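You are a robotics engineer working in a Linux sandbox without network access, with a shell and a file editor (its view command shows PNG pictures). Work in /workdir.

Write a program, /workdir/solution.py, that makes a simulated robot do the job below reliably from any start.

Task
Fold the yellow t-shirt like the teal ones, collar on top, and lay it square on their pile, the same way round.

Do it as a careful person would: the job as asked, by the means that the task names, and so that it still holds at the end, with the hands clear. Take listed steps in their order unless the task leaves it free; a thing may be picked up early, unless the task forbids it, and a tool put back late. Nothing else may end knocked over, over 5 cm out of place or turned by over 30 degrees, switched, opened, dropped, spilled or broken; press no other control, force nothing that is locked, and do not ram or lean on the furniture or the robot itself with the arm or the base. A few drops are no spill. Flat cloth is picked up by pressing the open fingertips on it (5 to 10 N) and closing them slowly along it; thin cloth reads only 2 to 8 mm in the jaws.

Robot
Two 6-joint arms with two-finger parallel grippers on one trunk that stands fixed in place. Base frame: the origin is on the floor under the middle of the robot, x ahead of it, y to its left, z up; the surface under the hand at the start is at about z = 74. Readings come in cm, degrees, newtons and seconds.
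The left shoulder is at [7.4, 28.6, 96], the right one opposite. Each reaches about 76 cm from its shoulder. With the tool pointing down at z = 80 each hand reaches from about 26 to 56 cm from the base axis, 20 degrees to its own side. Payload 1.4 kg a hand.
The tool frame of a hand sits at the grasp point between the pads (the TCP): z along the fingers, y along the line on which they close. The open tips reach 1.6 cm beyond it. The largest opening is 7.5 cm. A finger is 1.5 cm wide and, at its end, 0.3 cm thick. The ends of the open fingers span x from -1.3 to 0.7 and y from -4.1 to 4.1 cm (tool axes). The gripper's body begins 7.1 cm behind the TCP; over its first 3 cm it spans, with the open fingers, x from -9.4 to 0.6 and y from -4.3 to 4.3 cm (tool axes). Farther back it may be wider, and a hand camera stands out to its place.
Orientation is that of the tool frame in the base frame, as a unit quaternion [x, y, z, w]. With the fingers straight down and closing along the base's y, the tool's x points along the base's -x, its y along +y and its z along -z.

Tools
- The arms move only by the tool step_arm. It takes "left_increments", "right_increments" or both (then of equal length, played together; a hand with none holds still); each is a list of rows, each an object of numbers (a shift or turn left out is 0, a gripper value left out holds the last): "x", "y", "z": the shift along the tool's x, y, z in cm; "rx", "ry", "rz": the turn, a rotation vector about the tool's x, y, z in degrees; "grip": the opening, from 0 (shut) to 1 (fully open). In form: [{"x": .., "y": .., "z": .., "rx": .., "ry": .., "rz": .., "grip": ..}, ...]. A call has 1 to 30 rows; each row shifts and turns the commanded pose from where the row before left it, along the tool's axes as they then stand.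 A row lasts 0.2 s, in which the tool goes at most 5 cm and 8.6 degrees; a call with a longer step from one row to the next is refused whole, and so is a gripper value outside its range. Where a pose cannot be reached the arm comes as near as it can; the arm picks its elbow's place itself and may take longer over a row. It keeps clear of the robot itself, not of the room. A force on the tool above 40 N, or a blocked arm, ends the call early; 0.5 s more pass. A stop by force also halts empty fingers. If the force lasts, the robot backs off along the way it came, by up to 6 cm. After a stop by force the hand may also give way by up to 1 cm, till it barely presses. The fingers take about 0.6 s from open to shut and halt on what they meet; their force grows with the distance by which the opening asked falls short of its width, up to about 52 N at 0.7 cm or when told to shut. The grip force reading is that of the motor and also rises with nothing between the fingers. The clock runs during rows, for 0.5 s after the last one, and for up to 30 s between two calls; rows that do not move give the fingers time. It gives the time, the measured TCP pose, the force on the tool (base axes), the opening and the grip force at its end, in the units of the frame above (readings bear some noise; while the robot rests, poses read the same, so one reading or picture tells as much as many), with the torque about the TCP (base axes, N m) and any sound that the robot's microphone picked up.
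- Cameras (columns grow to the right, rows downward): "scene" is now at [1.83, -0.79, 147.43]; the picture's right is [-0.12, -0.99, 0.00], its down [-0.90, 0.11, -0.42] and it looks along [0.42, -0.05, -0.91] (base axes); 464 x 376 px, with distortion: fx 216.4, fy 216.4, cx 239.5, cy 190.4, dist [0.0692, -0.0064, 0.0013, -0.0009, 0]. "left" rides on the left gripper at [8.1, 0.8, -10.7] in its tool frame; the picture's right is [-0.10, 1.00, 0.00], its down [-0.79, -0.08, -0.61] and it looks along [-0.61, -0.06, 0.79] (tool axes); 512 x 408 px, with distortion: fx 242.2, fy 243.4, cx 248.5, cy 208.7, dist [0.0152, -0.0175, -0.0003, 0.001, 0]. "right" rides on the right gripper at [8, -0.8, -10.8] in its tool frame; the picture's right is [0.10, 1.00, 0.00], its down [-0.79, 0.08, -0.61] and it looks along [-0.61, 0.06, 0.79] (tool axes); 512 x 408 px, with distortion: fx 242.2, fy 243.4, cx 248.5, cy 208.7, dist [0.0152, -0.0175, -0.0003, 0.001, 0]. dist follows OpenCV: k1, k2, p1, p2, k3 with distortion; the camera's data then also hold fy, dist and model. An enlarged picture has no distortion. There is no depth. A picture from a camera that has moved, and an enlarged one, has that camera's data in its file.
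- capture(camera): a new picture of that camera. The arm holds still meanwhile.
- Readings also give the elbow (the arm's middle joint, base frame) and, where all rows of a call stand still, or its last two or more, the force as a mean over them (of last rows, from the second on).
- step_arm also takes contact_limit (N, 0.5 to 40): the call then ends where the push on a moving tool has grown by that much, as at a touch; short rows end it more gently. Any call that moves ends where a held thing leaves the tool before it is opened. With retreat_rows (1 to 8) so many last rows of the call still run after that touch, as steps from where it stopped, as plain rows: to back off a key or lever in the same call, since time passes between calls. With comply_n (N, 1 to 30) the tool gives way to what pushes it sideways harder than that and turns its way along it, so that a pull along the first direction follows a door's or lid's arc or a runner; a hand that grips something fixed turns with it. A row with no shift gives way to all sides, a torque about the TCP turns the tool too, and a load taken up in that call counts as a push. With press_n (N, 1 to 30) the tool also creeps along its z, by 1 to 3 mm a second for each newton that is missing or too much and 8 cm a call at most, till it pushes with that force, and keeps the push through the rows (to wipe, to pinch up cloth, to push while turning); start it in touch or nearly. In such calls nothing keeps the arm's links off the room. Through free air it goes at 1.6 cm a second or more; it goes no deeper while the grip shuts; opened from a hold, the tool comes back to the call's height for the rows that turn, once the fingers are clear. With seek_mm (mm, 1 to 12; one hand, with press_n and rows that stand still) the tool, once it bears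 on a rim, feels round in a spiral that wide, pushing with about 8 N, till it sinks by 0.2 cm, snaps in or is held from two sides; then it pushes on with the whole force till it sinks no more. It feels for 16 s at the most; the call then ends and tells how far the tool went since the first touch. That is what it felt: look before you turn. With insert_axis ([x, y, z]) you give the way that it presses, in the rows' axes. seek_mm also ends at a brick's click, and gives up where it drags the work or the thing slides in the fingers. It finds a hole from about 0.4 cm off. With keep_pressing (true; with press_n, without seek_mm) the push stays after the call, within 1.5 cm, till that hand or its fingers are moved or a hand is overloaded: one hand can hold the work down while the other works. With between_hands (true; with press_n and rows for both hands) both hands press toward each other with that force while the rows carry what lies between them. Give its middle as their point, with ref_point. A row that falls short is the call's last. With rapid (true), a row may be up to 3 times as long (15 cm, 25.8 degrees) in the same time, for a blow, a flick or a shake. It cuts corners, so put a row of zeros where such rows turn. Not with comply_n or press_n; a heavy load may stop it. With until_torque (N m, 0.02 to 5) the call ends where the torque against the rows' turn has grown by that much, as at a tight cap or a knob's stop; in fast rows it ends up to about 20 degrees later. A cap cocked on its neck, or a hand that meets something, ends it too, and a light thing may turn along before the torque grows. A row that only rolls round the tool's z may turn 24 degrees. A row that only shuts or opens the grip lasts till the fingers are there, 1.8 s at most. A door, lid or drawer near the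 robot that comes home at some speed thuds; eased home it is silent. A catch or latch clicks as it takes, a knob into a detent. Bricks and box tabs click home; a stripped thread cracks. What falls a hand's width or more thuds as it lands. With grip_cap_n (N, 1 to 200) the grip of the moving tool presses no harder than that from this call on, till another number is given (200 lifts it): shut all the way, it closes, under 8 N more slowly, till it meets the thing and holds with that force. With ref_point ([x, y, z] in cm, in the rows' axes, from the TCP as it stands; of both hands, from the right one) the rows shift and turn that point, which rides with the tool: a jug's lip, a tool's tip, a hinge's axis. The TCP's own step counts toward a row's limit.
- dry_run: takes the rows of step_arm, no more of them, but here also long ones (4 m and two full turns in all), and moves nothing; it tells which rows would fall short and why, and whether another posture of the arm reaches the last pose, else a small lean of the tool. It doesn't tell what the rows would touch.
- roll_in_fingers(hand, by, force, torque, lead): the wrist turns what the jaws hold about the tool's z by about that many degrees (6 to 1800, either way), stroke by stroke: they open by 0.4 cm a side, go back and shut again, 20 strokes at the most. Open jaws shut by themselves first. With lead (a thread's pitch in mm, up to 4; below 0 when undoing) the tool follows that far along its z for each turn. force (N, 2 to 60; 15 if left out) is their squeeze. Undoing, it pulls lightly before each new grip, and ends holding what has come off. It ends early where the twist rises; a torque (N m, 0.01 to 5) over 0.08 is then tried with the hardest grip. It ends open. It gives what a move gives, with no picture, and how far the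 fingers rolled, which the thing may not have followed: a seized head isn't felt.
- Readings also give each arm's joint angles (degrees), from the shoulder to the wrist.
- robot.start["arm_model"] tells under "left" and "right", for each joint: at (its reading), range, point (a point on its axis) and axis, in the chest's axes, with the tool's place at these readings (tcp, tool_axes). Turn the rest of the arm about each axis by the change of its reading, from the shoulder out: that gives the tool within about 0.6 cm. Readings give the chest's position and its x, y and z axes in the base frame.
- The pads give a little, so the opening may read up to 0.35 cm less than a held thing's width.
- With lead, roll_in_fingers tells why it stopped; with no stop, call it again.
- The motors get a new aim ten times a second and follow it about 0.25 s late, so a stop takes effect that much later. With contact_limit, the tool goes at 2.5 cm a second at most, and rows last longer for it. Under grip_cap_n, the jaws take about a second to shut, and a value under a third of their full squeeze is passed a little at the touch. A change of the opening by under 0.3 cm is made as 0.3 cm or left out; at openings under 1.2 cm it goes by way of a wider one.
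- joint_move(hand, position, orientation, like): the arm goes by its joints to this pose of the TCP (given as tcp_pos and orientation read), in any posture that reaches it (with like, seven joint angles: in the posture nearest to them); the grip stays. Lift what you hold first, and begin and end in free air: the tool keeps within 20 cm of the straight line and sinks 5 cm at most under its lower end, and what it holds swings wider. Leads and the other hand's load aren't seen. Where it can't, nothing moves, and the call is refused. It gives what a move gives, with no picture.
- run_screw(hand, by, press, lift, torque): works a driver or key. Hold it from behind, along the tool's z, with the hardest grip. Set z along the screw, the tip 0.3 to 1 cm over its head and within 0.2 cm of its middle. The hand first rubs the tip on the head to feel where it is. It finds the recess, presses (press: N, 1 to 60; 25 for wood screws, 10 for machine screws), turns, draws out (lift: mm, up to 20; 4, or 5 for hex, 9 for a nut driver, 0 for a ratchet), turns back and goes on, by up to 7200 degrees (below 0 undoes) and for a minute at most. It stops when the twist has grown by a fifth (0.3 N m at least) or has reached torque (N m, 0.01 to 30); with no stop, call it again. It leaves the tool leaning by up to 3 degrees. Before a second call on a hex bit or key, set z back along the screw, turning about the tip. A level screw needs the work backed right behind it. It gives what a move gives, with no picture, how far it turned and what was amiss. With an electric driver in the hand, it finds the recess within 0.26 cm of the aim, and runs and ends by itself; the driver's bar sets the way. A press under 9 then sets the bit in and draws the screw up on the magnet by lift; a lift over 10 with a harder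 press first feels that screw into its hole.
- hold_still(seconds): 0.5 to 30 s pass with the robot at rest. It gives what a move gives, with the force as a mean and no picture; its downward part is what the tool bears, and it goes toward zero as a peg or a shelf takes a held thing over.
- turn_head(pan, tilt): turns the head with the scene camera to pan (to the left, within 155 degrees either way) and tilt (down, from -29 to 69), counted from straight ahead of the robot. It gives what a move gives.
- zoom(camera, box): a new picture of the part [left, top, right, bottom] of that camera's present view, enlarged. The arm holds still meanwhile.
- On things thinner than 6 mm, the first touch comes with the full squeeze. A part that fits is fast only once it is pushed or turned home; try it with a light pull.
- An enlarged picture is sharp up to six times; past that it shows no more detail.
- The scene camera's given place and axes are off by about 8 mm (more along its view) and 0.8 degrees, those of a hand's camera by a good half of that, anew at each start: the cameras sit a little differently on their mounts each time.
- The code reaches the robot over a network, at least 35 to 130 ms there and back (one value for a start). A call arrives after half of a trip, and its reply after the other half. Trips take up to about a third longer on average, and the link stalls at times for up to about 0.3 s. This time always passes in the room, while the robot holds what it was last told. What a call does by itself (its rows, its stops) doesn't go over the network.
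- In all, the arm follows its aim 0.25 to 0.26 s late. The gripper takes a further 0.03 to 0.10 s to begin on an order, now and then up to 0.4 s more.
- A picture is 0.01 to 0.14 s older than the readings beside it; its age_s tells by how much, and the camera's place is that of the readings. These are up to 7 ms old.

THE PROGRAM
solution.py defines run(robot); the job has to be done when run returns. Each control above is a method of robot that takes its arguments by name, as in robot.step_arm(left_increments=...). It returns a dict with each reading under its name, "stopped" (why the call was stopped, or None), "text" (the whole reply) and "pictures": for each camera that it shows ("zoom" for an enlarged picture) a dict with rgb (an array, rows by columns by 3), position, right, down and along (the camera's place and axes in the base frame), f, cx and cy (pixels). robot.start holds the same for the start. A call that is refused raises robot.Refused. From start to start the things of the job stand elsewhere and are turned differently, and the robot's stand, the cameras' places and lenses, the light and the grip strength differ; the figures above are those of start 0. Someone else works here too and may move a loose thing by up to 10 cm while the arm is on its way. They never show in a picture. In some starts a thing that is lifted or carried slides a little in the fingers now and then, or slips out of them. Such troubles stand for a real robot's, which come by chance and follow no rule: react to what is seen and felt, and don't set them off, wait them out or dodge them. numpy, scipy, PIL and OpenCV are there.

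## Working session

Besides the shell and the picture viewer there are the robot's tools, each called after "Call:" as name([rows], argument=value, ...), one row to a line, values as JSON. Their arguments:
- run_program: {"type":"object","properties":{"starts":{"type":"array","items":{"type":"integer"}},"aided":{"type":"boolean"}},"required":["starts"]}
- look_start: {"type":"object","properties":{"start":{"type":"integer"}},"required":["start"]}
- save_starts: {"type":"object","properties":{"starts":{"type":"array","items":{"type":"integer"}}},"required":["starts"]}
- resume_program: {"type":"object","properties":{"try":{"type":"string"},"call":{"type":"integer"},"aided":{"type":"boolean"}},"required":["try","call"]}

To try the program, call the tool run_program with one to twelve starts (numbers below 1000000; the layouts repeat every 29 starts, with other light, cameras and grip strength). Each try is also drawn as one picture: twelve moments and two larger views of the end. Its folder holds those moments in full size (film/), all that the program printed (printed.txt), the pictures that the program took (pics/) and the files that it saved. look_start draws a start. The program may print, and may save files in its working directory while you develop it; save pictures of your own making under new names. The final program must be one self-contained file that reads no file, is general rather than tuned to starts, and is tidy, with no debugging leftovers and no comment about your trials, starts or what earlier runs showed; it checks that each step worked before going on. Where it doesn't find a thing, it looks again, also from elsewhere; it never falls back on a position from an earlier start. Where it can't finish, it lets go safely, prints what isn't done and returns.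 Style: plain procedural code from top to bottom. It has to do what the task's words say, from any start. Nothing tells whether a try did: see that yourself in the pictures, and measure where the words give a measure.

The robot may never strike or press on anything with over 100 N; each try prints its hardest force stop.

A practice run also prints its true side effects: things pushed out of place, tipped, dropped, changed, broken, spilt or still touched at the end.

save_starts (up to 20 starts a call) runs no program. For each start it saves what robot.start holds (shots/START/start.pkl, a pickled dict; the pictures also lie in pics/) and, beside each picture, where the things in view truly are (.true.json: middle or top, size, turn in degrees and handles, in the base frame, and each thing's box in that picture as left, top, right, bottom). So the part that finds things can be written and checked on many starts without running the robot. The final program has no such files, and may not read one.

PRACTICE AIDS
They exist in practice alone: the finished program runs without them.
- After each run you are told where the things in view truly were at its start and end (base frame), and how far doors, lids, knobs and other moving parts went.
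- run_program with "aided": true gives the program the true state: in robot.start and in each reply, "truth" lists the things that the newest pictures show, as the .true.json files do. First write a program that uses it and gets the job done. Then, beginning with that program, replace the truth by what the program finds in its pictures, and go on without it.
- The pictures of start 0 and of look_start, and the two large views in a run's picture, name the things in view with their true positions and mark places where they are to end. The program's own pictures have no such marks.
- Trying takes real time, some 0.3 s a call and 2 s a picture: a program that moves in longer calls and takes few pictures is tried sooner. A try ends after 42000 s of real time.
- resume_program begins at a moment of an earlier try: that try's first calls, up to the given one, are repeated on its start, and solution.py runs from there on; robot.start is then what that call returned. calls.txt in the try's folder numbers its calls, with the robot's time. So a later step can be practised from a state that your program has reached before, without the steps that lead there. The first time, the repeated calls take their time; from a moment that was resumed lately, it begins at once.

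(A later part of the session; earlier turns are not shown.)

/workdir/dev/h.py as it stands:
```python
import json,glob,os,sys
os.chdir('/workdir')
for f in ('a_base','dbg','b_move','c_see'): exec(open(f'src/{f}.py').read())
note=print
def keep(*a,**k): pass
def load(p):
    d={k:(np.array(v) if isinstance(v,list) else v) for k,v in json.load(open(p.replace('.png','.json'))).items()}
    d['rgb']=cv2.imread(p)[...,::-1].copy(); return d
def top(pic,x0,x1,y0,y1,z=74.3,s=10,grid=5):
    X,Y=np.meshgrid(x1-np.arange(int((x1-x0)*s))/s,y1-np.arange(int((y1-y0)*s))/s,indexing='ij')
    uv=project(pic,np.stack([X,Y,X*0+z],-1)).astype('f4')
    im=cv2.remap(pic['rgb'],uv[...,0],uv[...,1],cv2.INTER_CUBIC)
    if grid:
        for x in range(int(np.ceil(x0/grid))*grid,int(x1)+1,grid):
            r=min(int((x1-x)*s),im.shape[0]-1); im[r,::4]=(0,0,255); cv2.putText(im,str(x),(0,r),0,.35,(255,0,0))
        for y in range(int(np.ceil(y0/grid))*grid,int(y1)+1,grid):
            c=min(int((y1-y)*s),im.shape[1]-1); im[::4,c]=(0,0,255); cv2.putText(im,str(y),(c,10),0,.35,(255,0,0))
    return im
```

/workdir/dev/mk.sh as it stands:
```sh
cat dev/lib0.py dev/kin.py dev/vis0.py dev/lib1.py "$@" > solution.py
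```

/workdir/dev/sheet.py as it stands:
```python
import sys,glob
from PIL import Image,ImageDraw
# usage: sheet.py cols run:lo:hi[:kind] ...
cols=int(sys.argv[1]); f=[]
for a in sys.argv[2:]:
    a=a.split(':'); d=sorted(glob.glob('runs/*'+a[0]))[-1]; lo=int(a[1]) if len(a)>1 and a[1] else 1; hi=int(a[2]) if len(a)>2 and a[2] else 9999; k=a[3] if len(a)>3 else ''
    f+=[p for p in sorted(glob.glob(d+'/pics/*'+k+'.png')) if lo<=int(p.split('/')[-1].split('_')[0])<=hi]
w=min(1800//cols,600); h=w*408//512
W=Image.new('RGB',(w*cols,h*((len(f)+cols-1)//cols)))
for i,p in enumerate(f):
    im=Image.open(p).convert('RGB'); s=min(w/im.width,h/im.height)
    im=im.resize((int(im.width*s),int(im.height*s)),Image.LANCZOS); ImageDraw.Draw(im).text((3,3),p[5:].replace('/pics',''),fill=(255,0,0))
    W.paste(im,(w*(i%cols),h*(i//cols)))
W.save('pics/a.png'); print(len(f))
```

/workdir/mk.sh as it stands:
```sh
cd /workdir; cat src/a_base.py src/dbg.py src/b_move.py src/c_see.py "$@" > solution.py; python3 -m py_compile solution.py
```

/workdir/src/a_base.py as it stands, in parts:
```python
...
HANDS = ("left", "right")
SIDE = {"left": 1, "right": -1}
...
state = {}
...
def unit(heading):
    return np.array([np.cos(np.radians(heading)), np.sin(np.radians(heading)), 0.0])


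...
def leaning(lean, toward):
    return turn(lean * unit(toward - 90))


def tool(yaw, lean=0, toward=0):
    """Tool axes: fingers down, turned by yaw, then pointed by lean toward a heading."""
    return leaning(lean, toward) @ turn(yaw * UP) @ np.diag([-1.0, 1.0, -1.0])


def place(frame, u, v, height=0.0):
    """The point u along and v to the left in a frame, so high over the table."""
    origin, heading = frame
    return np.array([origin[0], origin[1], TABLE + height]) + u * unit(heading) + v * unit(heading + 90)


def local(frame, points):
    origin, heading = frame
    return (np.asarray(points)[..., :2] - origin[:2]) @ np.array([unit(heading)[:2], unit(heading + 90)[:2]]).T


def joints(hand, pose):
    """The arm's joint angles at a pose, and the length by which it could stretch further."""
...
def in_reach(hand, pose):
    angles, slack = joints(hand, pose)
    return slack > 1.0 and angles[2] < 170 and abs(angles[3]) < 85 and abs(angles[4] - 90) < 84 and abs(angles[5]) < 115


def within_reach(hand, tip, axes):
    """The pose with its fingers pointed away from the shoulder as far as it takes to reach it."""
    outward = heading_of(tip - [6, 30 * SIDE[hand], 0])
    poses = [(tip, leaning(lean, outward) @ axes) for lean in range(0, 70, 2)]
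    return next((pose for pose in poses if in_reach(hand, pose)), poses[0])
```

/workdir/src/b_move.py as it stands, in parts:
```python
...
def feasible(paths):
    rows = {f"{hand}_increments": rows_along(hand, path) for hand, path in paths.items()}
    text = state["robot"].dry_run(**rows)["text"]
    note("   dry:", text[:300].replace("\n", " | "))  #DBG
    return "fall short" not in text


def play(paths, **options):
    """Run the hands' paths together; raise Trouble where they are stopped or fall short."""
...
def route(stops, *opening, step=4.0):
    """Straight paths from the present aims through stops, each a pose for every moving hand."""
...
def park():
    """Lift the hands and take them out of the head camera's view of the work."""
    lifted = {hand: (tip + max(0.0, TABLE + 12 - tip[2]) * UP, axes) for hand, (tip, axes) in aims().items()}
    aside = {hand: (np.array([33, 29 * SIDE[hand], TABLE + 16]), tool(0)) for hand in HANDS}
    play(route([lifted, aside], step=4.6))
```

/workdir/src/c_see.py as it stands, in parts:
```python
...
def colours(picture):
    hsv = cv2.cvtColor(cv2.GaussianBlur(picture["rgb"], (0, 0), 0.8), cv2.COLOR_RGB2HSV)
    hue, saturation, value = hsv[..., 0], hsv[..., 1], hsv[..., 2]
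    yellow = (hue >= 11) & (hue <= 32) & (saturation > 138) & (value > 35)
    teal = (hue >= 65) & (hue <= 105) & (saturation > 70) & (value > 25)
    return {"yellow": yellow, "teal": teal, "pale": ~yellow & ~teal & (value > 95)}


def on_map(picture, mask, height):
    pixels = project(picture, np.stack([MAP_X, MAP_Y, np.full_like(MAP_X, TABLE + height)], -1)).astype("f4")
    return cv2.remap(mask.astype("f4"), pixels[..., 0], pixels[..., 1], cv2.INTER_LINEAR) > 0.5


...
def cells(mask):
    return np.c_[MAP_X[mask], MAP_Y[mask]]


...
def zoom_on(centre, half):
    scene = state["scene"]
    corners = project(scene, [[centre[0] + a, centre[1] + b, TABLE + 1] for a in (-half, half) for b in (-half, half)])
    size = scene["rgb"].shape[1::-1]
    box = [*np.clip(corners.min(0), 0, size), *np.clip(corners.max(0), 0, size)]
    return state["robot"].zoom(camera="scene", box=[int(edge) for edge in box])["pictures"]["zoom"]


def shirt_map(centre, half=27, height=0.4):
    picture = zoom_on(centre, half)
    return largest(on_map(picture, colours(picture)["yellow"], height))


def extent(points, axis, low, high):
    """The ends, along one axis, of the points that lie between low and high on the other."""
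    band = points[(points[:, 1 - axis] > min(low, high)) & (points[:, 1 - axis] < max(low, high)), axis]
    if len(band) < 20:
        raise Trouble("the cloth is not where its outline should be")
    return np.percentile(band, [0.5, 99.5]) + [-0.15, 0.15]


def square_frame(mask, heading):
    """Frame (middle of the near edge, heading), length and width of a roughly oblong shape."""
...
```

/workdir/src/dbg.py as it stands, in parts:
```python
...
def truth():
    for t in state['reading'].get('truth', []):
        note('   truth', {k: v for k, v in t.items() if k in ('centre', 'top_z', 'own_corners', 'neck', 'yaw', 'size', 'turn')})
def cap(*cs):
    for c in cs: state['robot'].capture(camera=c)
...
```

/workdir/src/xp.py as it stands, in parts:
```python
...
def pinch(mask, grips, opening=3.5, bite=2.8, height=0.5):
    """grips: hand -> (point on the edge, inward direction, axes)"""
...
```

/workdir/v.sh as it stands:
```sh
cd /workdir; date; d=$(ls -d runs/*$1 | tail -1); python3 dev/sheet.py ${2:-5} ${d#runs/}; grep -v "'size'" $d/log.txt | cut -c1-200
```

View /workdir/pics/a.png

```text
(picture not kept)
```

```bash
cd /workdir; python3 - <<'EOF'
exec(open('/workdir/dev/h.py').read())
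for x in (40,43,46,49,52):
  for side in (20,30):
    o=[]
    for z in (76,80):
      best=next((a for a in range(60,-30,-2) if in_reach('left',(np.array([x,6.5,z]),leaning(a,180)@tool(-90,side,-90)))),None); o.append(best)
    print(x,side,o,joints('left',(np.array([x,6.5,76]),leaning(o[0],180)@tool(-90,side,-90))))
EOF
cat > src/x8.py <<'EOF'
def fold_in_half():
    mask = shirt_map([46, 0])
    frame, length, width = square_frame(mask, 0)
    heading = frame[1]; inside = local(frame, cells(mask))
    note('strip', frame, length, width); truth()
    sides = dict(zip(("right", "left"), extent(inside, 1, 3, 6)))
    grips = {}
    for hand in HANDS:
        v = sides[hand] - 2.2 * SIDE[hand]
        u = extent(inside, 0, v + .4*SIDE[hand], v + 1.2*SIDE[hand])[0]
        inward = heading - 90 * SIDE[hand]
        grips[hand] = place(frame, u, v, .2), unit(heading), leaning(7,heading)@tool(inward, 21, inward)
        note(hand,u,v)
    pinch(mask, grips, opening=4.4, bite=3.3)
    start = {hand: local(frame, state["aim"][hand][0] + state["offset"][hand]) for hand in HANDS}
    def pose(hand, u, height, lean):
        return within_reach(hand, place(frame, u, start[hand][1]+.3*SIDE[hand], height) - state["offset"][hand], leaning(lean+7, heading + 180) @ grips[hand][2])
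    back=21-frame[0][0]
    paths=route([{h:pose(h,3,4,-7) for h in HANDS},{h:pose(h,0,12,-7) for h in HANDS},{h:pose(h,back,15.5,-7) for h in HANDS}], step=3); feasible(paths); play(paths)
    picture = zoom_on([44, 0], 22); cap(*HANDS); truth()
    seen = local(frame, cells(ndimage.binary_opening(on_map(picture, colours(picture)["yellow"], 0.4), iterations=2)))
    hem = extent(seen, 0, -6, 6)[1]
    fold, end = hem - 18.4, hem - 2.0
    note('hem', hem, extent(seen,1,hem-4,hem-1))
    lean=25
    span = end - fold
    paths=route([{h:pose(h,fold,span+.5,0) for h in HANDS},{h:pose(h,end-2,4.5,lean*.7) for h in HANDS},{h:pose(h,end,2.3,lean) for h in HANDS}], step=3.5)
    feasible(paths)
    play(paths); zoom_on([40, 0], 16); cap(*HANDS); truth()
    paths = {hand: [(*pose(hand, end + a, 2.3 + b, lean), 2.5) for a, b in ((0.1, 0), (0.3, 0), (1, -0.1), (2, -0.3), (3, -0.3), (3.5, 1.2), (3.5, 4), (2.5, 7))] for hand in HANDS}
    feasible(paths)
    play(paths)
    park()
    mask = shirt_map([42, 0], 15); note('packet', square_frame(mask, heading)); truth()
def carry():
    state['offset']={'left':np.array([.6,-.5,0]),'right':np.array([.7,-1,0])}; fold_in_half()
EOF
sh mk.sh src/xp.py src/x8.py
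```

```text
40 20 [32, 30] (array([ 25.73271669,  70.18867718,  48.03655185,  82.40911032,
        58.37864398, -64.38019767]), np.float64(2.292216692593186))
40 30 [38, 34] (array([ 21.73904669,  72.97885843,  46.72682143,  84.72924983,
        48.55362677, -67.08460609]), np.float64(2.1216278052725173))
43 20 [26, 24] (array([ 25.08261102,  71.14312619,  43.41543405,  80.55465909,
        61.02710637, -64.181129  ]), np.float64(1.7192000165336054))
43 30 [32, 30] (array([ 21.11292174,  74.45732966,  40.5740365 ,  83.62818313,
        50.82111085, -66.79210253]), np.float64(1.407073606967316))
46 20 [20, 18] (array([ 24.50406062,  72.4064355 ,  38.78809432,  78.4836062 ,
        63.60764903, -64.20871438]), np.float64(1.226667931073301))
46 30 [24, 24] (array([ 20.78588514,  72.17103121,  41.8979407 ,  76.79801499,
        53.66823968, -66.26995032]), np.float64(1.5486764791373773))
49 20 [12, 12] (array([ 24.26693339,  69.61916189,  42.4976345 ,  70.22219615,
        66.91504913, -64.0873603 ]), np.float64(1.6150180706589339))
49 30 [18, 16] (array([ 20.29233249,  73.97108626,  36.50677909,  74.90456295,
        55.82102657, -66.50330763]), np.float64(1.0140217670873781))
52 20 [6, 4] (array([ 23.78025409,  70.88889472,  39.27889066,  66.89029433,
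        69.35423001, -64.62488095]), np.float64(1.2750281913417254))
52 30 [10, 8] (array([ 20.07053339,  71.44071402,  40.14268778,  66.37939598,
        58.58429157, -66.67065535]), np.float64(1.3623830187725616))
```

Call:
resume_program(try="018_start12", call=70, aided=true)

```text
start 12: the program ran to its end; ended at 93 s after 26 calls; force stops 0; side effects: none; picture: runs/020_start12/film.png
truly, at the start (base frame, cm): yellow t-shirt middle [42.2, -2.3, 74.2], its own corners (two of the hem, then the upper outer ends) [[21.5, -17.2, 74.2], [21.8, 13.0, 74.2], [52.5, 20.6, 74.3], [52.0, -25.5, 74.3]], the middle of its top edge [60.2, -2.5, 74.2], 100% lying open; folded teal t-shirt middle [32.2, -47.7, 77.0], turned -86.0 degrees; folded teal t-shirt middle [31.6, -47.3, 75.0], turned -89.0 degrees
truly, at the end (base frame, cm): yellow t-shirt middle [38.9, 0.2, 75.2], its own corners (two of the hem, then the upper outer ends) [[46.1, 5.3, 75.0], [46.8, -1.8, 74.9], [41.8, 4.7, 75.8], [41.7, -1.0, 74.8]], the middle of its top edge [48.3, 0.3, 74.7], 27% lying open; folded teal t-shirt middle [32.2, -47.7, 77.0], turned -86.0 degrees; folded teal t-shirt middle [31.6, -47.3, 75.0], turned -89.0 degrees
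```

```bash
sh /workdir/v.sh _start12 5
```

```text
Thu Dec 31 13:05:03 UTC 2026
15
strip (array([28.38699547, -2.46221464, 74.        ]), np.float64(8.333648468173358)) 38.17166511523221 17.29136414736681
   truth {'centre': [45.7, 0.2, 74.6], 'top_z': 76.4, 'own_corners': [[64.0, 7.2, 75.0], [64.9, 0.4, 75.8], [35.1, 3.0, 75.4], [35.9, -3.2, 75.9]], 'neck': [28.5, -2.6, 74.2]}
left 1.674036158011483 7.136620088247965
right 0.5363794771238495 -6.6715337957403955
   24  77.0 pinch l [29.68  5.83 78.68] err [ 0.19  0.33 -0.02] 0.7deg F [0.3, 0.0, -0.3] gap 4.4 0.1 
   24  77.0 pinch r [30.32 -7.87 78.81] err [ 0.05 -0.05  0.11] 0.3deg F [-0.1, -0.6, 0.4] gap 4.4 0.0 
   locate left [ 0.8  -0.59 -0.06  1.41 -0.88 -1.76] share 0.89 196 [0.05 0.5  0.07]
   locate right [ 0.36 -1.12 -0.   -2.51  4.88 -3.36] share 0.98 82 [-0.11 -0.17 -0.08]
   44  78.6 pinch l [29.45  5.54 74.81] err [ 0.15 -0.05 -0.04] 0.2deg F [-0.6, 0.3, 0.6] gap 4.4 0.1 
   44  78.6 pinch r [30.85 -7.56 74.96] err [0.23 0.14 0.11] 0.5deg F [-1.5, -0.3, 2.5] gap 4.38 0.2 
   71  79.8 pinch l [29.43  5.57 74.57] err [ 0.13 -0.02 -0.29] 0.3deg F [-2.5, 3.0, 8.2] gap 4.4 0.1 
   71  79.8 pinch r [30.9  -7.42 74.85] err [ 0.28  0.29 -0.  ] 0.6deg F [-3.0, -1.6, 7.0] gap 4.38 0.1 
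  134  82.0 pinch l [31.85  5.35 74.59] err [ 0.23 -0.26  0.55] 1.1deg F [-2.3, 0.2, 3.3] gap 0.26 46.6 
  134  82.0 pinch r [32.87 -6.82 74.93] err [0.04 0.33 0.66] 1.2deg F [-1.1, -0.7, 6.6] gap 0.36 52.1 
   dry: every row is in reach
  233  84.4 fold_in_half l [19.38  4.03 89.42] err [ 0.15 -0.12 -0.08] 0.7deg F [0.7, -0.2, -0.8] gap 0.24 46.3 
  233  84.4 fold_in_half r [21.81 -9.06 89.81] err [0.11 0.03 0.31] 0.9deg F [0.7, 0.6, 0.4] gap 0.36 51.6 
   truth {'centre': [29.1, -1.7, 79.7], 'top_z': 90.4, 'own_corners': [[45.0, 5.3, 75.0], [45.9, -1.6, 75.8], [21.3, 1.3, 85.7], [24.1, -4.4, 86.0]], 'neck': [19.3, -4.3, 89.0]}
hem 19.27557784903528 [-7.61543081  9.56911752]
   dry: every row is in reach
  327  87.3 fold_in_half l [43.72  8.05 76.96] err [0.08 0.33 0.66] 0.5deg F [-2.6, 0.5, 0.8] gap 0.24 45.6 
  327  87.3 fold_in_half r [46.43 -5.25 76.55] err [0.33 0.27 0.25] 0.8deg F [-2.9, -0.2, 0.7] gap 0.34 51.0 
   truth {'centre': [38.6, 0.1, 75.3], 'top_z': 77.6, 'own_corners': [[45.9, 5.1, 75.1], [46.4, -2.0, 75.2], [41.8, 4.6, 75.6], [41.4, -1.2, 74.8]], 'neck': [43.7, -0.5, 77.0]}
   dry: every row is in reach
  384  89.7 fold_in_half l [46.03  8.47 83.36] err [-0.08  0.38  0.06] 0.7deg F [-0.9, -0.4, -1.0] gap 2.44 0.0 
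  384  89.7 fold_in_half r [48.66 -5.45 83.3 ] err [ 0.09 -0.29 -0.  ] 0.4deg F [4.3, 1.4, -0.5] gap 2.56 0.1 
  393  93.2 park l [33.11 29.09 90.13] err [0.11 0.09 0.13] 0.5deg F [2.1, 0.6, -0.3] gap 2.44 0.1 
  393  93.2 park r [ 33.11 -28.83  90.05] err [0.11 0.17 0.05] 0.3deg F [-1.4, -0.3, -0.3] gap 2.56 0.0 
packet ((array([30.64399848, -1.01028696, 74.        ]), np.float64(6.553413157464132)), np.float64(19.414176444155366), np.float64(17.60755389084071))
   truth {'centre': [38.9, 0.2, 75.2], 'top_z': 77.5, 'own_corners': [[46.1, 5.3, 75.0], [46.8, -1.8, 74.9], [41.8, 4.7, 75.8], [41.7, -1.0, 74.8]], 'neck': [48.3, 0.3, 74.7]}
```

View /workdir/pics/a.png

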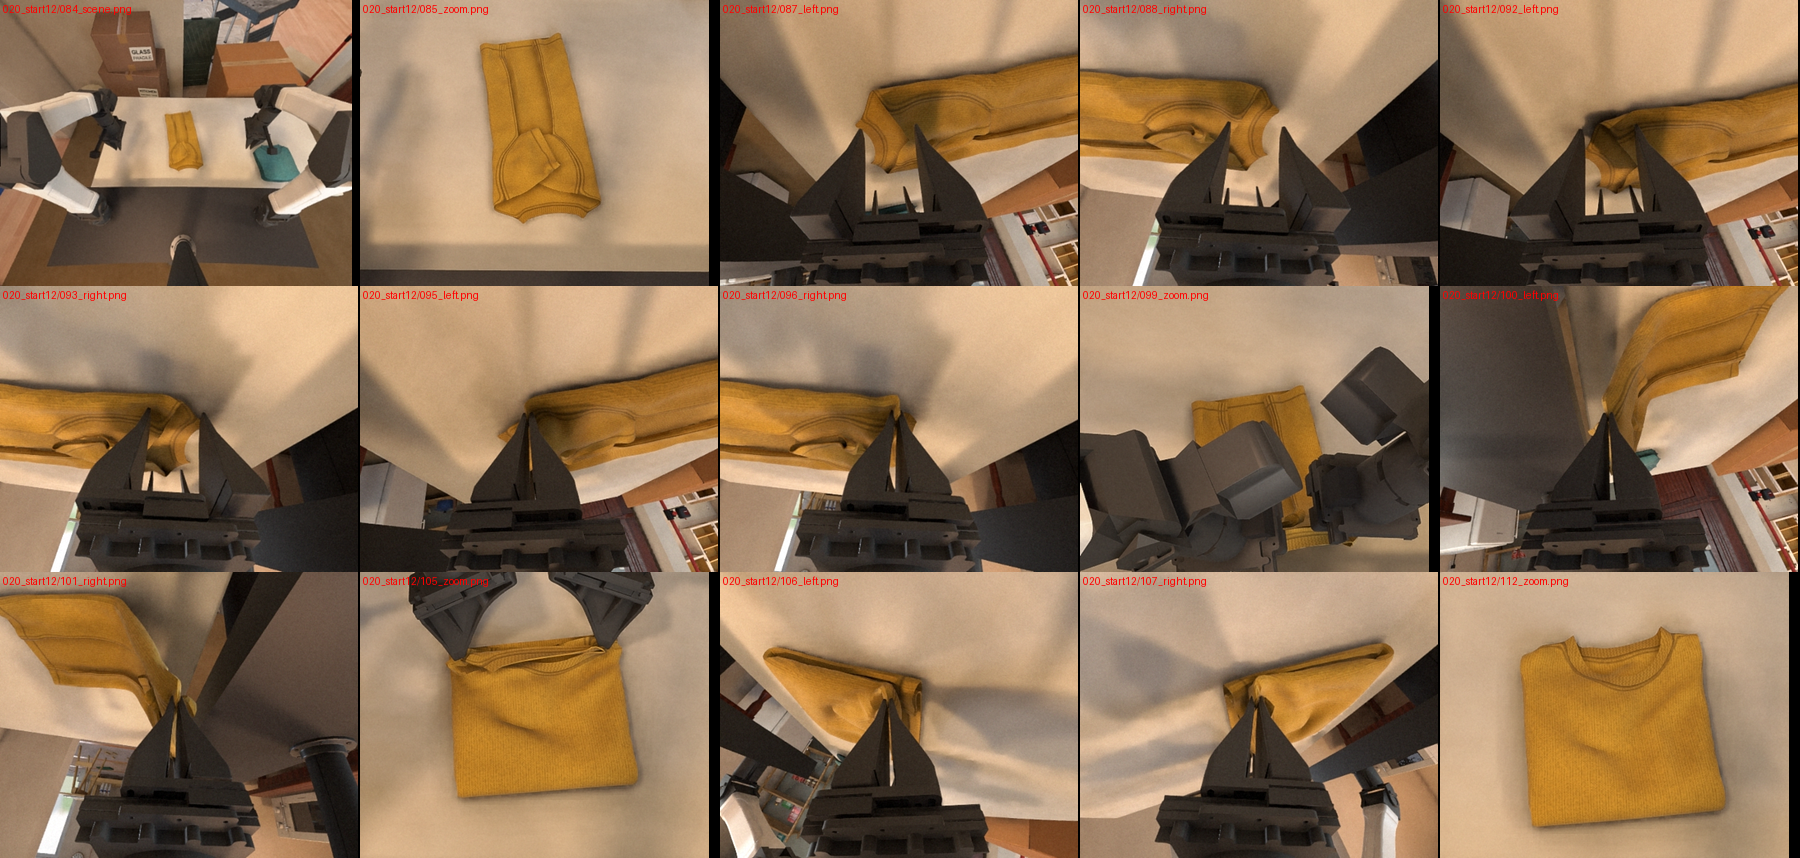

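```bash
cd /workdir; ls; ls runs | tail -5; wc -l src/*.py; cat src/a_base.py src/dbg.py
```

```text
__pycache__
dev
mk.sh
pics
runs
shots
solution.py
src
start0
summ.py
v.sh
016_start12
017_start12
018_start12
019_start12
020_start12
   98 src/a_base.py
   90 src/b_move.py
  166 src/c_see.py
   26 src/dbg.py
   69 src/x1.py
   42 src/x2.py
   32 src/x3.py
   32 src/x4.py
   18 src/x5.py
   18 src/x6.py
   62 src/x7.py
   36 src/x8.py
   41 src/xp.py
  730 total
"""Fold the yellow t-shirt and lay it, collar up, on the pile of teal ones."""
import cv2
import numpy as np
from scipy import ndimage, optimize
from scipy.spatial.transform import Rotation

HANDS = ("left", "right")
SIDE = {"left": 1, "right": -1}
UP = np.array([0.0, 0.0, 1.0])
TABLE = 74.0
TIP = np.array([-0.3, 0.0, 1.6])  # middle of the fingertips, in the tool frame
FULL_OPENING = 7.5
CELL = 0.2
MAP_X, MAP_Y = np.meshgrid(np.arange(8, 92, CELL), np.arange(-85, 60, CELL), indexing="ij")

state = {}


class Trouble(Exception):
    """A step did not go as planned."""


# ---------------------------------------------------------------- geometry
# A pose is (fingertip position, tool axes); a frame is (origin, heading).


def unit(heading):
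    return np.array([np.cos(np.radians(heading)), np.sin(np.radians(heading)), 0.0])


def heading_of(vector):
    return np.degrees(np.arctan2(vector[1], vector[0]))


def turn(vector):
    return Rotation.from_rotvec(np.radians(vector)).as_matrix()


def turn_between(a, b):
    return np.degrees(Rotation.from_matrix(a.T @ b).as_rotvec())


def blend(a, b, t):
    return a @ turn(turn_between(a, b) * t)


def leaning(lean, toward):
    return turn(lean * unit(toward - 90))


def tool(yaw, lean=0, toward=0):
    """Tool axes: fingers down, turned by yaw, then pointed by lean toward a heading."""
    return leaning(lean, toward) @ turn(yaw * UP) @ np.diag([-1.0, 1.0, -1.0])


def place(frame, u, v, height=0.0):
    """The point u along and v to the left in a frame, so high over the table."""
    origin, heading = frame
    return np.array([origin[0], origin[1], TABLE + height]) + u * unit(heading) + v * unit(heading + 90)


def local(frame, points):
    origin, heading = frame
    return (np.asarray(points)[..., :2] - origin[:2]) @ np.array([unit(heading)[:2], unit(heading + 90)[:2]]).T


def joints(hand, pose):
    """The arm's joint angles at a pose, and the length by which it could stretch further."""
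    tip, axes = pose
    side = SIDE[hand]
    wrist = tip - axes @ (TIP + [4.41, 0, 16.64]) - [6, 30 * side, 96]
    azimuth = heading_of(wrist)
    out, across, fingers = unit(azimuth), unit(azimuth + 90), axes[:, 2]
    link = fingers - across * (fingers @ across)
    link /= np.linalg.norm(link)
    ahead, above = (wrist - 7.39 * link) @ out - 2, (wrist - 7.39 * link)[2]
    span, upper, fore = np.hypot(ahead, above), 26.4, 25.22
    a = np.degrees(np.arccos(np.clip((upper**2 + span**2 - fore**2) / (2 * upper * span), -1, 1)))
    b = np.degrees(np.arccos(np.clip((fore**2 + span**2 - upper**2) / (2 * fore * span), -1, 1)))
    shoulder, elbow = 90 - heading_of((ahead, above)) - a, 13.75 + a + b
    pitch = 180 - heading_of((-link[2], link @ out)) - shoulder - elbow
    swing = 90 + side * np.degrees(np.arcsin(fingers @ across))
    front = np.cross(link, across)
    roll = side * heading_of((-axes[:, 0] @ front, axes[:, 0] @ np.cross(fingers, front)))
    return np.array([-side * azimuth, shoulder, elbow, pitch, swing, roll]), upper + fore - span


def in_reach(hand, pose):
    angles, slack = joints(hand, pose)
    return slack > 1.0 and angles[2] < 170 and abs(angles[3]) < 85 and abs(angles[4] - 90) < 84 and abs(angles[5]) < 115


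def within_reach(hand, tip, axes):
    """The pose with its fingers pointed away from the shoulder as far as it takes to reach it."""
    outward = heading_of(tip - [6, 30 * SIDE[hand], 0])
    poses = [(tip, leaning(lean, outward) @ axes) for lean in range(0, 70, 2)]
    return next((pose for pose in poses if in_reach(hand, pose)), poses[0])


import time, pickle, sys, traceback  #DBG
np.set_printoptions(suppress=True)
T0 = time.time()
def note(*a):
    with open('log.txt', 'a') as f: print(*a, file=f)
def keep(name, **k):
    state['n'] = state.get('n', 0) + 1
    pickle.dump(k, open('k%02d_%s.pkl' % (state['n'], name), 'wb'))
def log(part):
    r = state['reading']; tag = sys._getframe(2).f_code.co_name
    for h, path in part.items():
        p, R = measured(h)
        note('%5.0f %5.1f' % (time.time() - T0, r['clock']), tag, h[0], p.round(2), 'err', (p - path[-1][0]).round(2), '%.1fdeg' % np.linalg.norm(turn_between(R, path[-1][1])), 'F', r[h + '_wrist_force'], 'gap', r[h + '_finger_gap'], r[h + '_finger_force'], r['stopped'] or '')
    for l in r['text'].split('\n'):
        if not l.startswith(('clock', 'left', 'right', 'chest', 'head')): note('     >', l)
def truth():
    for t in state['reading'].get('truth', []):
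        note('   truth', {k: v for k, v in t.items() if k in ('centre', 'top_z', 'own_corners', 'neck', 'yaw', 'size', 'turn')})
def cap(*cs):
    for c in cs: state['robot'].capture(camera=c)
def begin(robot):
    state.update(robot=robot, reading=robot.start, mounts={h: [] for h in HANDS}, offset={h: np.zeros(3) for h in HANDS})
    if 'left_tcp_pos' not in robot.start: state['reading'] = robot.hold_still(seconds=0.5)
    state['scene'] = robot.capture(camera='scene')['pictures']['scene']
    state['aim'] = {h: measured(h) for h in HANDS}
```

```bash
cd /workdir; cat src/b_move.py src/c_see.py
```

```text
# ------------------------------------------------------------------ motion


def reading(hand, name):
    return state["reading"][f"{hand}_{name}"]


def measured(hand):
    axes = Rotation.from_quat(reading(hand, "orientation")).as_matrix()
    return np.array(reading(hand, "tcp_pos")) + axes @ TIP, axes


def rows_along(hand, path):
    """Rows for step_arm through (tip, axes) or (tip, axes, opening), from the hand's present aim."""
    rows, (tip, axes) = [], state["aim"][hand]
    for next_tip, next_axes, *opening in path:
        shift = axes.T @ (next_tip - next_axes @ TIP - tip + axes @ TIP)
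        row = dict(zip(("x", "y", "z", "rx", "ry", "rz"), map(float, [*shift, *turn_between(axes, next_axes)])))
        if opening:
            row["grip"] = float(opening[0]) / FULL_OPENING
        rows.append(row)
        tip, axes = next_tip, next_axes
    return rows


def feasible(paths):
    rows = {f"{hand}_increments": rows_along(hand, path) for hand, path in paths.items()}
    text = state["robot"].dry_run(**rows)["text"]
    note("   dry:", text[:300].replace("\n", " | "))  #DBG
    return "fall short" not in text


def play(paths, **options):
    """Run the hands' paths together; raise Trouble where they are stopped or fall short."""
    for first in range(0, len(next(iter(paths.values()))), 30):
        part = {hand: path[first:first + 30] for hand, path in paths.items()}
        rows = {f"{hand}_increments": rows_along(hand, path) for hand, path in part.items()}
        state["reading"] = state["robot"].step_arm(**rows, **options)
        fault = state["reading"]["stopped"]
        log(part)  #DBG
        for hand, path in part.items():
            (tip, axes), (true_tip, true_axes) = path[-1][:2], measured(hand)
            if "press_n" in options:
                sunk = (true_tip - tip) @ axes[:, 2] + max(0.0, reading(hand, "wrist_force")[2]) / 14
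                tip = tip + sunk * axes[:, 2]
            lag = max(np.linalg.norm(tip - true_tip) / 2.5, np.linalg.norm(turn_between(axes, true_axes)) / 5)
            if lag > (2 if "press_n" in options else 1):
                fault = fault or f"the {hand} hand fell short of its aim"
            if "press_n" not in options and tip[2] > TABLE + 3.5:
                trust = 1.0 if lag > 0.35 else 0.5
                tip, axes = tip + trust * (true_tip - tip), blend(axes, true_axes, trust)
            state["aim"][hand] = tip, axes
        if fault:
            state["aim"].update({hand: measured(hand) for hand in part})
            raise Trouble(fault)


def line(start, end, count, *opening):
    return [(start[0] + (end[0] - start[0]) * t, blend(start[1], end[1], t), *opening) for t in np.arange(1, count + 1) / count]


def route(stops, *opening, step=4.0):
    """Straight paths from the present aims through stops, each a pose for every moving hand."""
    paths, last = {hand: [] for hand in stops[0]}, state["aim"]
    for stop in stops:
        count = 1
        for hand, (tip, axes) in stop.items():
            angle = np.linalg.norm(turn_between(last[hand][1], axes))
            count = max(count, int(np.ceil(max(np.linalg.norm(tip - last[hand][0]) / step, angle / 8.3))))
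        for hand in stop:
            paths[hand] += line(last[hand], stop[hand], count, *opening)
        last = stop
    return paths


def shifted(poses, shift):
    return {hand: (pose[0] + shift, pose[1]) for hand, pose in poses.items()}


def aims(hands=HANDS):
    return {hand: state["aim"][hand] for hand in hands}


def park():
    """Lift the hands and take them out of the head camera's view of the work."""
    lifted = {hand: (tip + max(0.0, TABLE + 12 - tip[2]) * UP, axes) for hand, (tip, axes) in aims().items()}
    aside = {hand: (np.array([33, 29 * SIDE[hand], TABLE + 16]), tool(0)) for hand in HANDS}
    play(route([lifted, aside], step=4.6))


# ------------------------------------------------------------------ vision
# The head camera's pictures are laid out as maps of the table. Each hand camera then
# tells where its fingertips are on that map, which takes out the errors of both.


def project(picture, points):
    rays = np.asarray(points, float) - picture["position"]
    depth = np.maximum(rays @ picture["along"], 1e-3)
    x, y = rays @ picture["right"] / depth, rays @ picture["down"] / depth
    k1, k2, p1, p2, k3 = picture.get("dist", np.zeros(5))
    r2 = np.minimum(x * x + y * y, 3)
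    radial = 1 + r2 * (k1 + r2 * (k2 + r2 * k3))
    x, y = x * radial + 2 * p1 * x * y + p2 * (r2 + 2 * x * x), y * radial + p1 * (r2 + 2 * y * y) + 2 * p2 * x * y
    return np.stack([picture["cx"] + picture["f"] * x, picture["cy"] + picture.get("fy", picture["f"]) * y], -1)


def rays_of(picture, pixels):
    lens = np.array([[picture["f"], 0, picture["cx"]], [0, picture.get("fy", picture["f"]), picture["cy"]], [0, 0, 1]])
    dist = np.array(picture.get("dist", np.zeros(5)))
    flat = cv2.undistortPoints(np.array(pixels, float).reshape(-1, 1, 2), lens, dist).reshape(-1, 2)
    return flat[:, :1] * picture["right"] + flat[:, 1:] * picture["down"] + picture["along"]


def colours(picture):
    hsv = cv2.cvtColor(cv2.GaussianBlur(picture["rgb"], (0, 0), 0.8), cv2.COLOR_RGB2HSV)
    hue, saturation, value = hsv[..., 0], hsv[..., 1], hsv[..., 2]
    yellow = (hue >= 11) & (hue <= 32) & (saturation > 138) & (value > 35)
    teal = (hue >= 65) & (hue <= 105) & (saturation > 70) & (value > 25)
    return {"yellow": yellow, "teal": teal, "pale": ~yellow & ~teal & (value > 95)}


def on_map(picture, mask, height):
    pixels = project(picture, np.stack([MAP_X, MAP_Y, np.full_like(MAP_X, TABLE + height)], -1)).astype("f4")
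    return cv2.remap(mask.astype("f4"), pixels[..., 0], pixels[..., 1], cv2.INTER_LINEAR) > 0.5


def largest(mask):
    labels, count = ndimage.label(ndimage.binary_opening(mask, iterations=2))
    return ndimage.binary_fill_holes(labels == 1 + np.argmax(np.bincount(labels.ravel(), minlength=2)[1:]))


def cells(mask):
    return np.c_[MAP_X[mask], MAP_Y[mask]]


def distance_field(mask):
    outside, inside = (cv2.distanceTransform(m.astype("u1"), cv2.DIST_L2, cv2.DIST_MASK_PRECISE) for m in (~mask, mask))
    return np.where(mask, 0.5 - inside, outside - 0.5).astype(float) * CELL


def sample(grid, points):
    index = [(points[..., 0] - MAP_X[0, 0]) / CELL, (points[..., 1] - MAP_Y[0, 0]) / CELL]
    return ndimage.map_coordinates(grid, index, order=1, mode="nearest")


def zoom_on(centre, half):
    scene = state["scene"]
    corners = project(scene, [[centre[0] + a, centre[1] + b, TABLE + 1] for a in (-half, half) for b in (-half, half)])
    size = scene["rgb"].shape[1::-1]
    box = [*np.clip(corners.min(0), 0, size), *np.clip(corners.max(0), 0, size)]
    return state["robot"].zoom(camera="scene", box=[int(edge) for edge in box])["pictures"]["zoom"]


def shirt_map(centre, half=27, height=0.4):
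    picture = zoom_on(centre, half)
    return largest(on_map(picture, colours(picture)["yellow"], height))


def extent(points, axis, low, high):
    """The ends, along one axis, of the points that lie between low and high on the other."""
    band = points[(points[:, 1 - axis] > min(low, high)) & (points[:, 1 - axis] < max(low, high)), axis]
    if len(band) < 20:
        raise Trouble("the cloth is not where its outline should be")
    return np.percentile(band, [0.5, 99.5]) + [-0.15, 0.15]


def square_frame(mask, heading):
    """Frame (middle of the near edge, heading), length and width of a roughly oblong shape."""
    points = cells(mask)
    if len(points) < 1000:
        raise Trouble("the cloth is not in view")
    frame = points.mean(0), heading
    for _ in range(4):
        inside = local(frame, points)
        near, far = extent(inside, 0, -7, 7)
        along = np.linspace(near + 3.5, far - 5, 10)
        edges = np.array([extent(inside, 1, u - 0.5, u + 0.5) for u in along])
        slope, middle = np.polyfit(along, edges.mean(1), 1)
        frame = place(frame, 0, middle), frame[1] + np.degrees(np.arctan(slope))
    return (place(frame, near, 0), frame[1]), far - near, np.median(edges[:, 1] - edges[:, 0])


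def mount_error(picture, pose, gap):
    """How far a hand camera sits from its given place (tool axes), from where it shows the fingertips."""
    tip, axes = pose
    bright = np.log(cv2.GaussianBlur(picture["rgb"][..., 0].astype("f4"), (0, 0), 0.8) + 10)
    bright += 0.4 * colours(picture)["yellow"].astype("f4")
    score, kernel, fade = 0, np.ones((7, 7), "u1"), np.exp(-np.arange(41) / 14)[:, None]
    for s in (-1, 1):
        wedge = np.zeros((41, 61), "u1")
        cv2.fillPoly(wedge, [np.array([[30 + s * a, b] for a, b in ((-2, 10), (-5, 22), (-4, 40), (20, 40), (2, 10))])], 1)
        outer, inner = (cv2.dilate(wedge, kernel) - wedge) * fade, (wedge - cv2.erode(wedge, kernel)) * fade
        u, v = project(picture, tip + axes @ [0.9, s * (gap / 2 + 0.15), 0])
        patch = cv2.getRectSubPix(bright, (111, 91), (u, v + 10))
        match = cv2.matchTemplate(patch, (outer / outer.sum() - inner / inner.sum()).astype("f4"), cv2.TM_CCORR)
        score = score + ndimage.maximum_filter(match, 3)
    down, right = np.array(np.unravel_index(np.argmax(cv2.GaussianBlur(score, (0, 0), 1.5)), score.shape)) - 25
    depth = (tip - picture["position"]) @ picture["along"]
    return -axes.T @ (right * np.array(picture["right"]) + down * np.array(picture["down"])) * depth / picture["f"]


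def rim_pixels(picture, colour, pose, gap):
    """Pixels of a hand camera's picture where cloth of that colour borders on the table."""
    tip, axes = pose
    masks = colours(picture)
    labels, _ = ndimage.label(ndimage.binary_opening(masks[colour], iterations=2))
    cloth = (np.bincount(labels.ravel()) > 1500)[labels] & (labels > 0)
    table = ndimage.binary_dilation(ndimage.binary_opening(masks["pale"], iterations=3), iterations=5)
    rim = (cloth & ~ndimage.binary_erosion(cloth, border_value=1) & table).astype("u1")
    finger = np.array([[1.3, -0.4, 0.3], [1.3, 0.7, 0.3], [-0.7, -0.4, 0.3], [-4.7, -0.4, -6.6], [0.3, -0.5, -6.6], [0.3, 4, -6.6], [-4.7, 4, -6.6]])
    for s in (-1, 1):
        corners = project(picture, tip + (finger + [0, gap / 2, 0]) * [1, s, 1] @ axes.T)
        cv2.fillConvexPoly(rim, cv2.convexHull(corners.astype("i4")), 0)
    rim[int(project(picture, tip - 6.1 * axes[:, 2])[1]):] = 0
    return np.argwhere(rim)[::3, ::-1]


def locate_hand(hand, mask, colour="yellow", height=0.4):
    """Update the offset between a hand's readings and the map, by laying its camera's view on the map."""
    picture = dict(state["robot"].capture(camera=hand)["pictures"][hand])
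    (tip, axes), gap = measured(hand), reading(hand, "finger_gap")
    state["mounts"][hand].append(mount_error(picture, (tip, axes), gap))
    picture["position"] = picture["position"] + axes @ np.median(state["mounts"][hand], axis=0)
    pixels = rim_pixels(picture, colour, (tip, axes), gap)
    if len(pixels) < 30:
        return False
    field = distance_field(mask)

    def hits(error, rays):
        tilt = turn(error[3:])
        eye, rays = tip + error[:3] + tilt @ (picture["position"] - tip), rays @ tilt.T
        return eye + rays * (TABLE + height - eye[2]) / np.minimum(rays[:, 2:], -0.05)

    rays = rays_of(picture, pixels)
    reach = np.linalg.norm((hits(np.zeros(6), rays) - tip)[:, :2], axis=1)
    rays, noise = rays[reach < 28], 0.15 + 0.015 * reach[reach < 28]
    if len(rays) < 30:
        return False
    expected, spread = np.r_[state["offset"][hand], 0, 0, 0], np.array([1.2, 1.2, 0.4, 2.5, 2.5, 3])

    def misfit(error, scale):
        off = sample(field, hits(error, rays)) / noise / scale
        return np.r_[0.5 * scale * np.sign(off) * np.sqrt(np.log1p(off**2)), (error - expected) / spread * max(1, scale / 2)]

    error = expected
    for scale in (8, 3, 1.5):
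        error = optimize.least_squares(misfit, error, args=(scale,), x_scale=spread, max_nfev=20).x
    share = np.mean(np.abs(sample(field, hits(error, rays))) < 2 * noise)
    note("   locate", hand, error.round(2), "share %.2f" % share, len(rays), state["mounts"][hand][-1].round(2))  #DBG
    keep("loc", picture=picture, tip=tip, axes=axes, gap=gap, mask=mask, colour=colour, height=height, error=error, expected=expected, hand=hand)  #DBG
    if share < 0.7 or np.abs((error - expected) / spread).max() > 3.2:
        return False
    state["offset"][hand] = np.array([error[0], error[1], 0.0])
    return True
```

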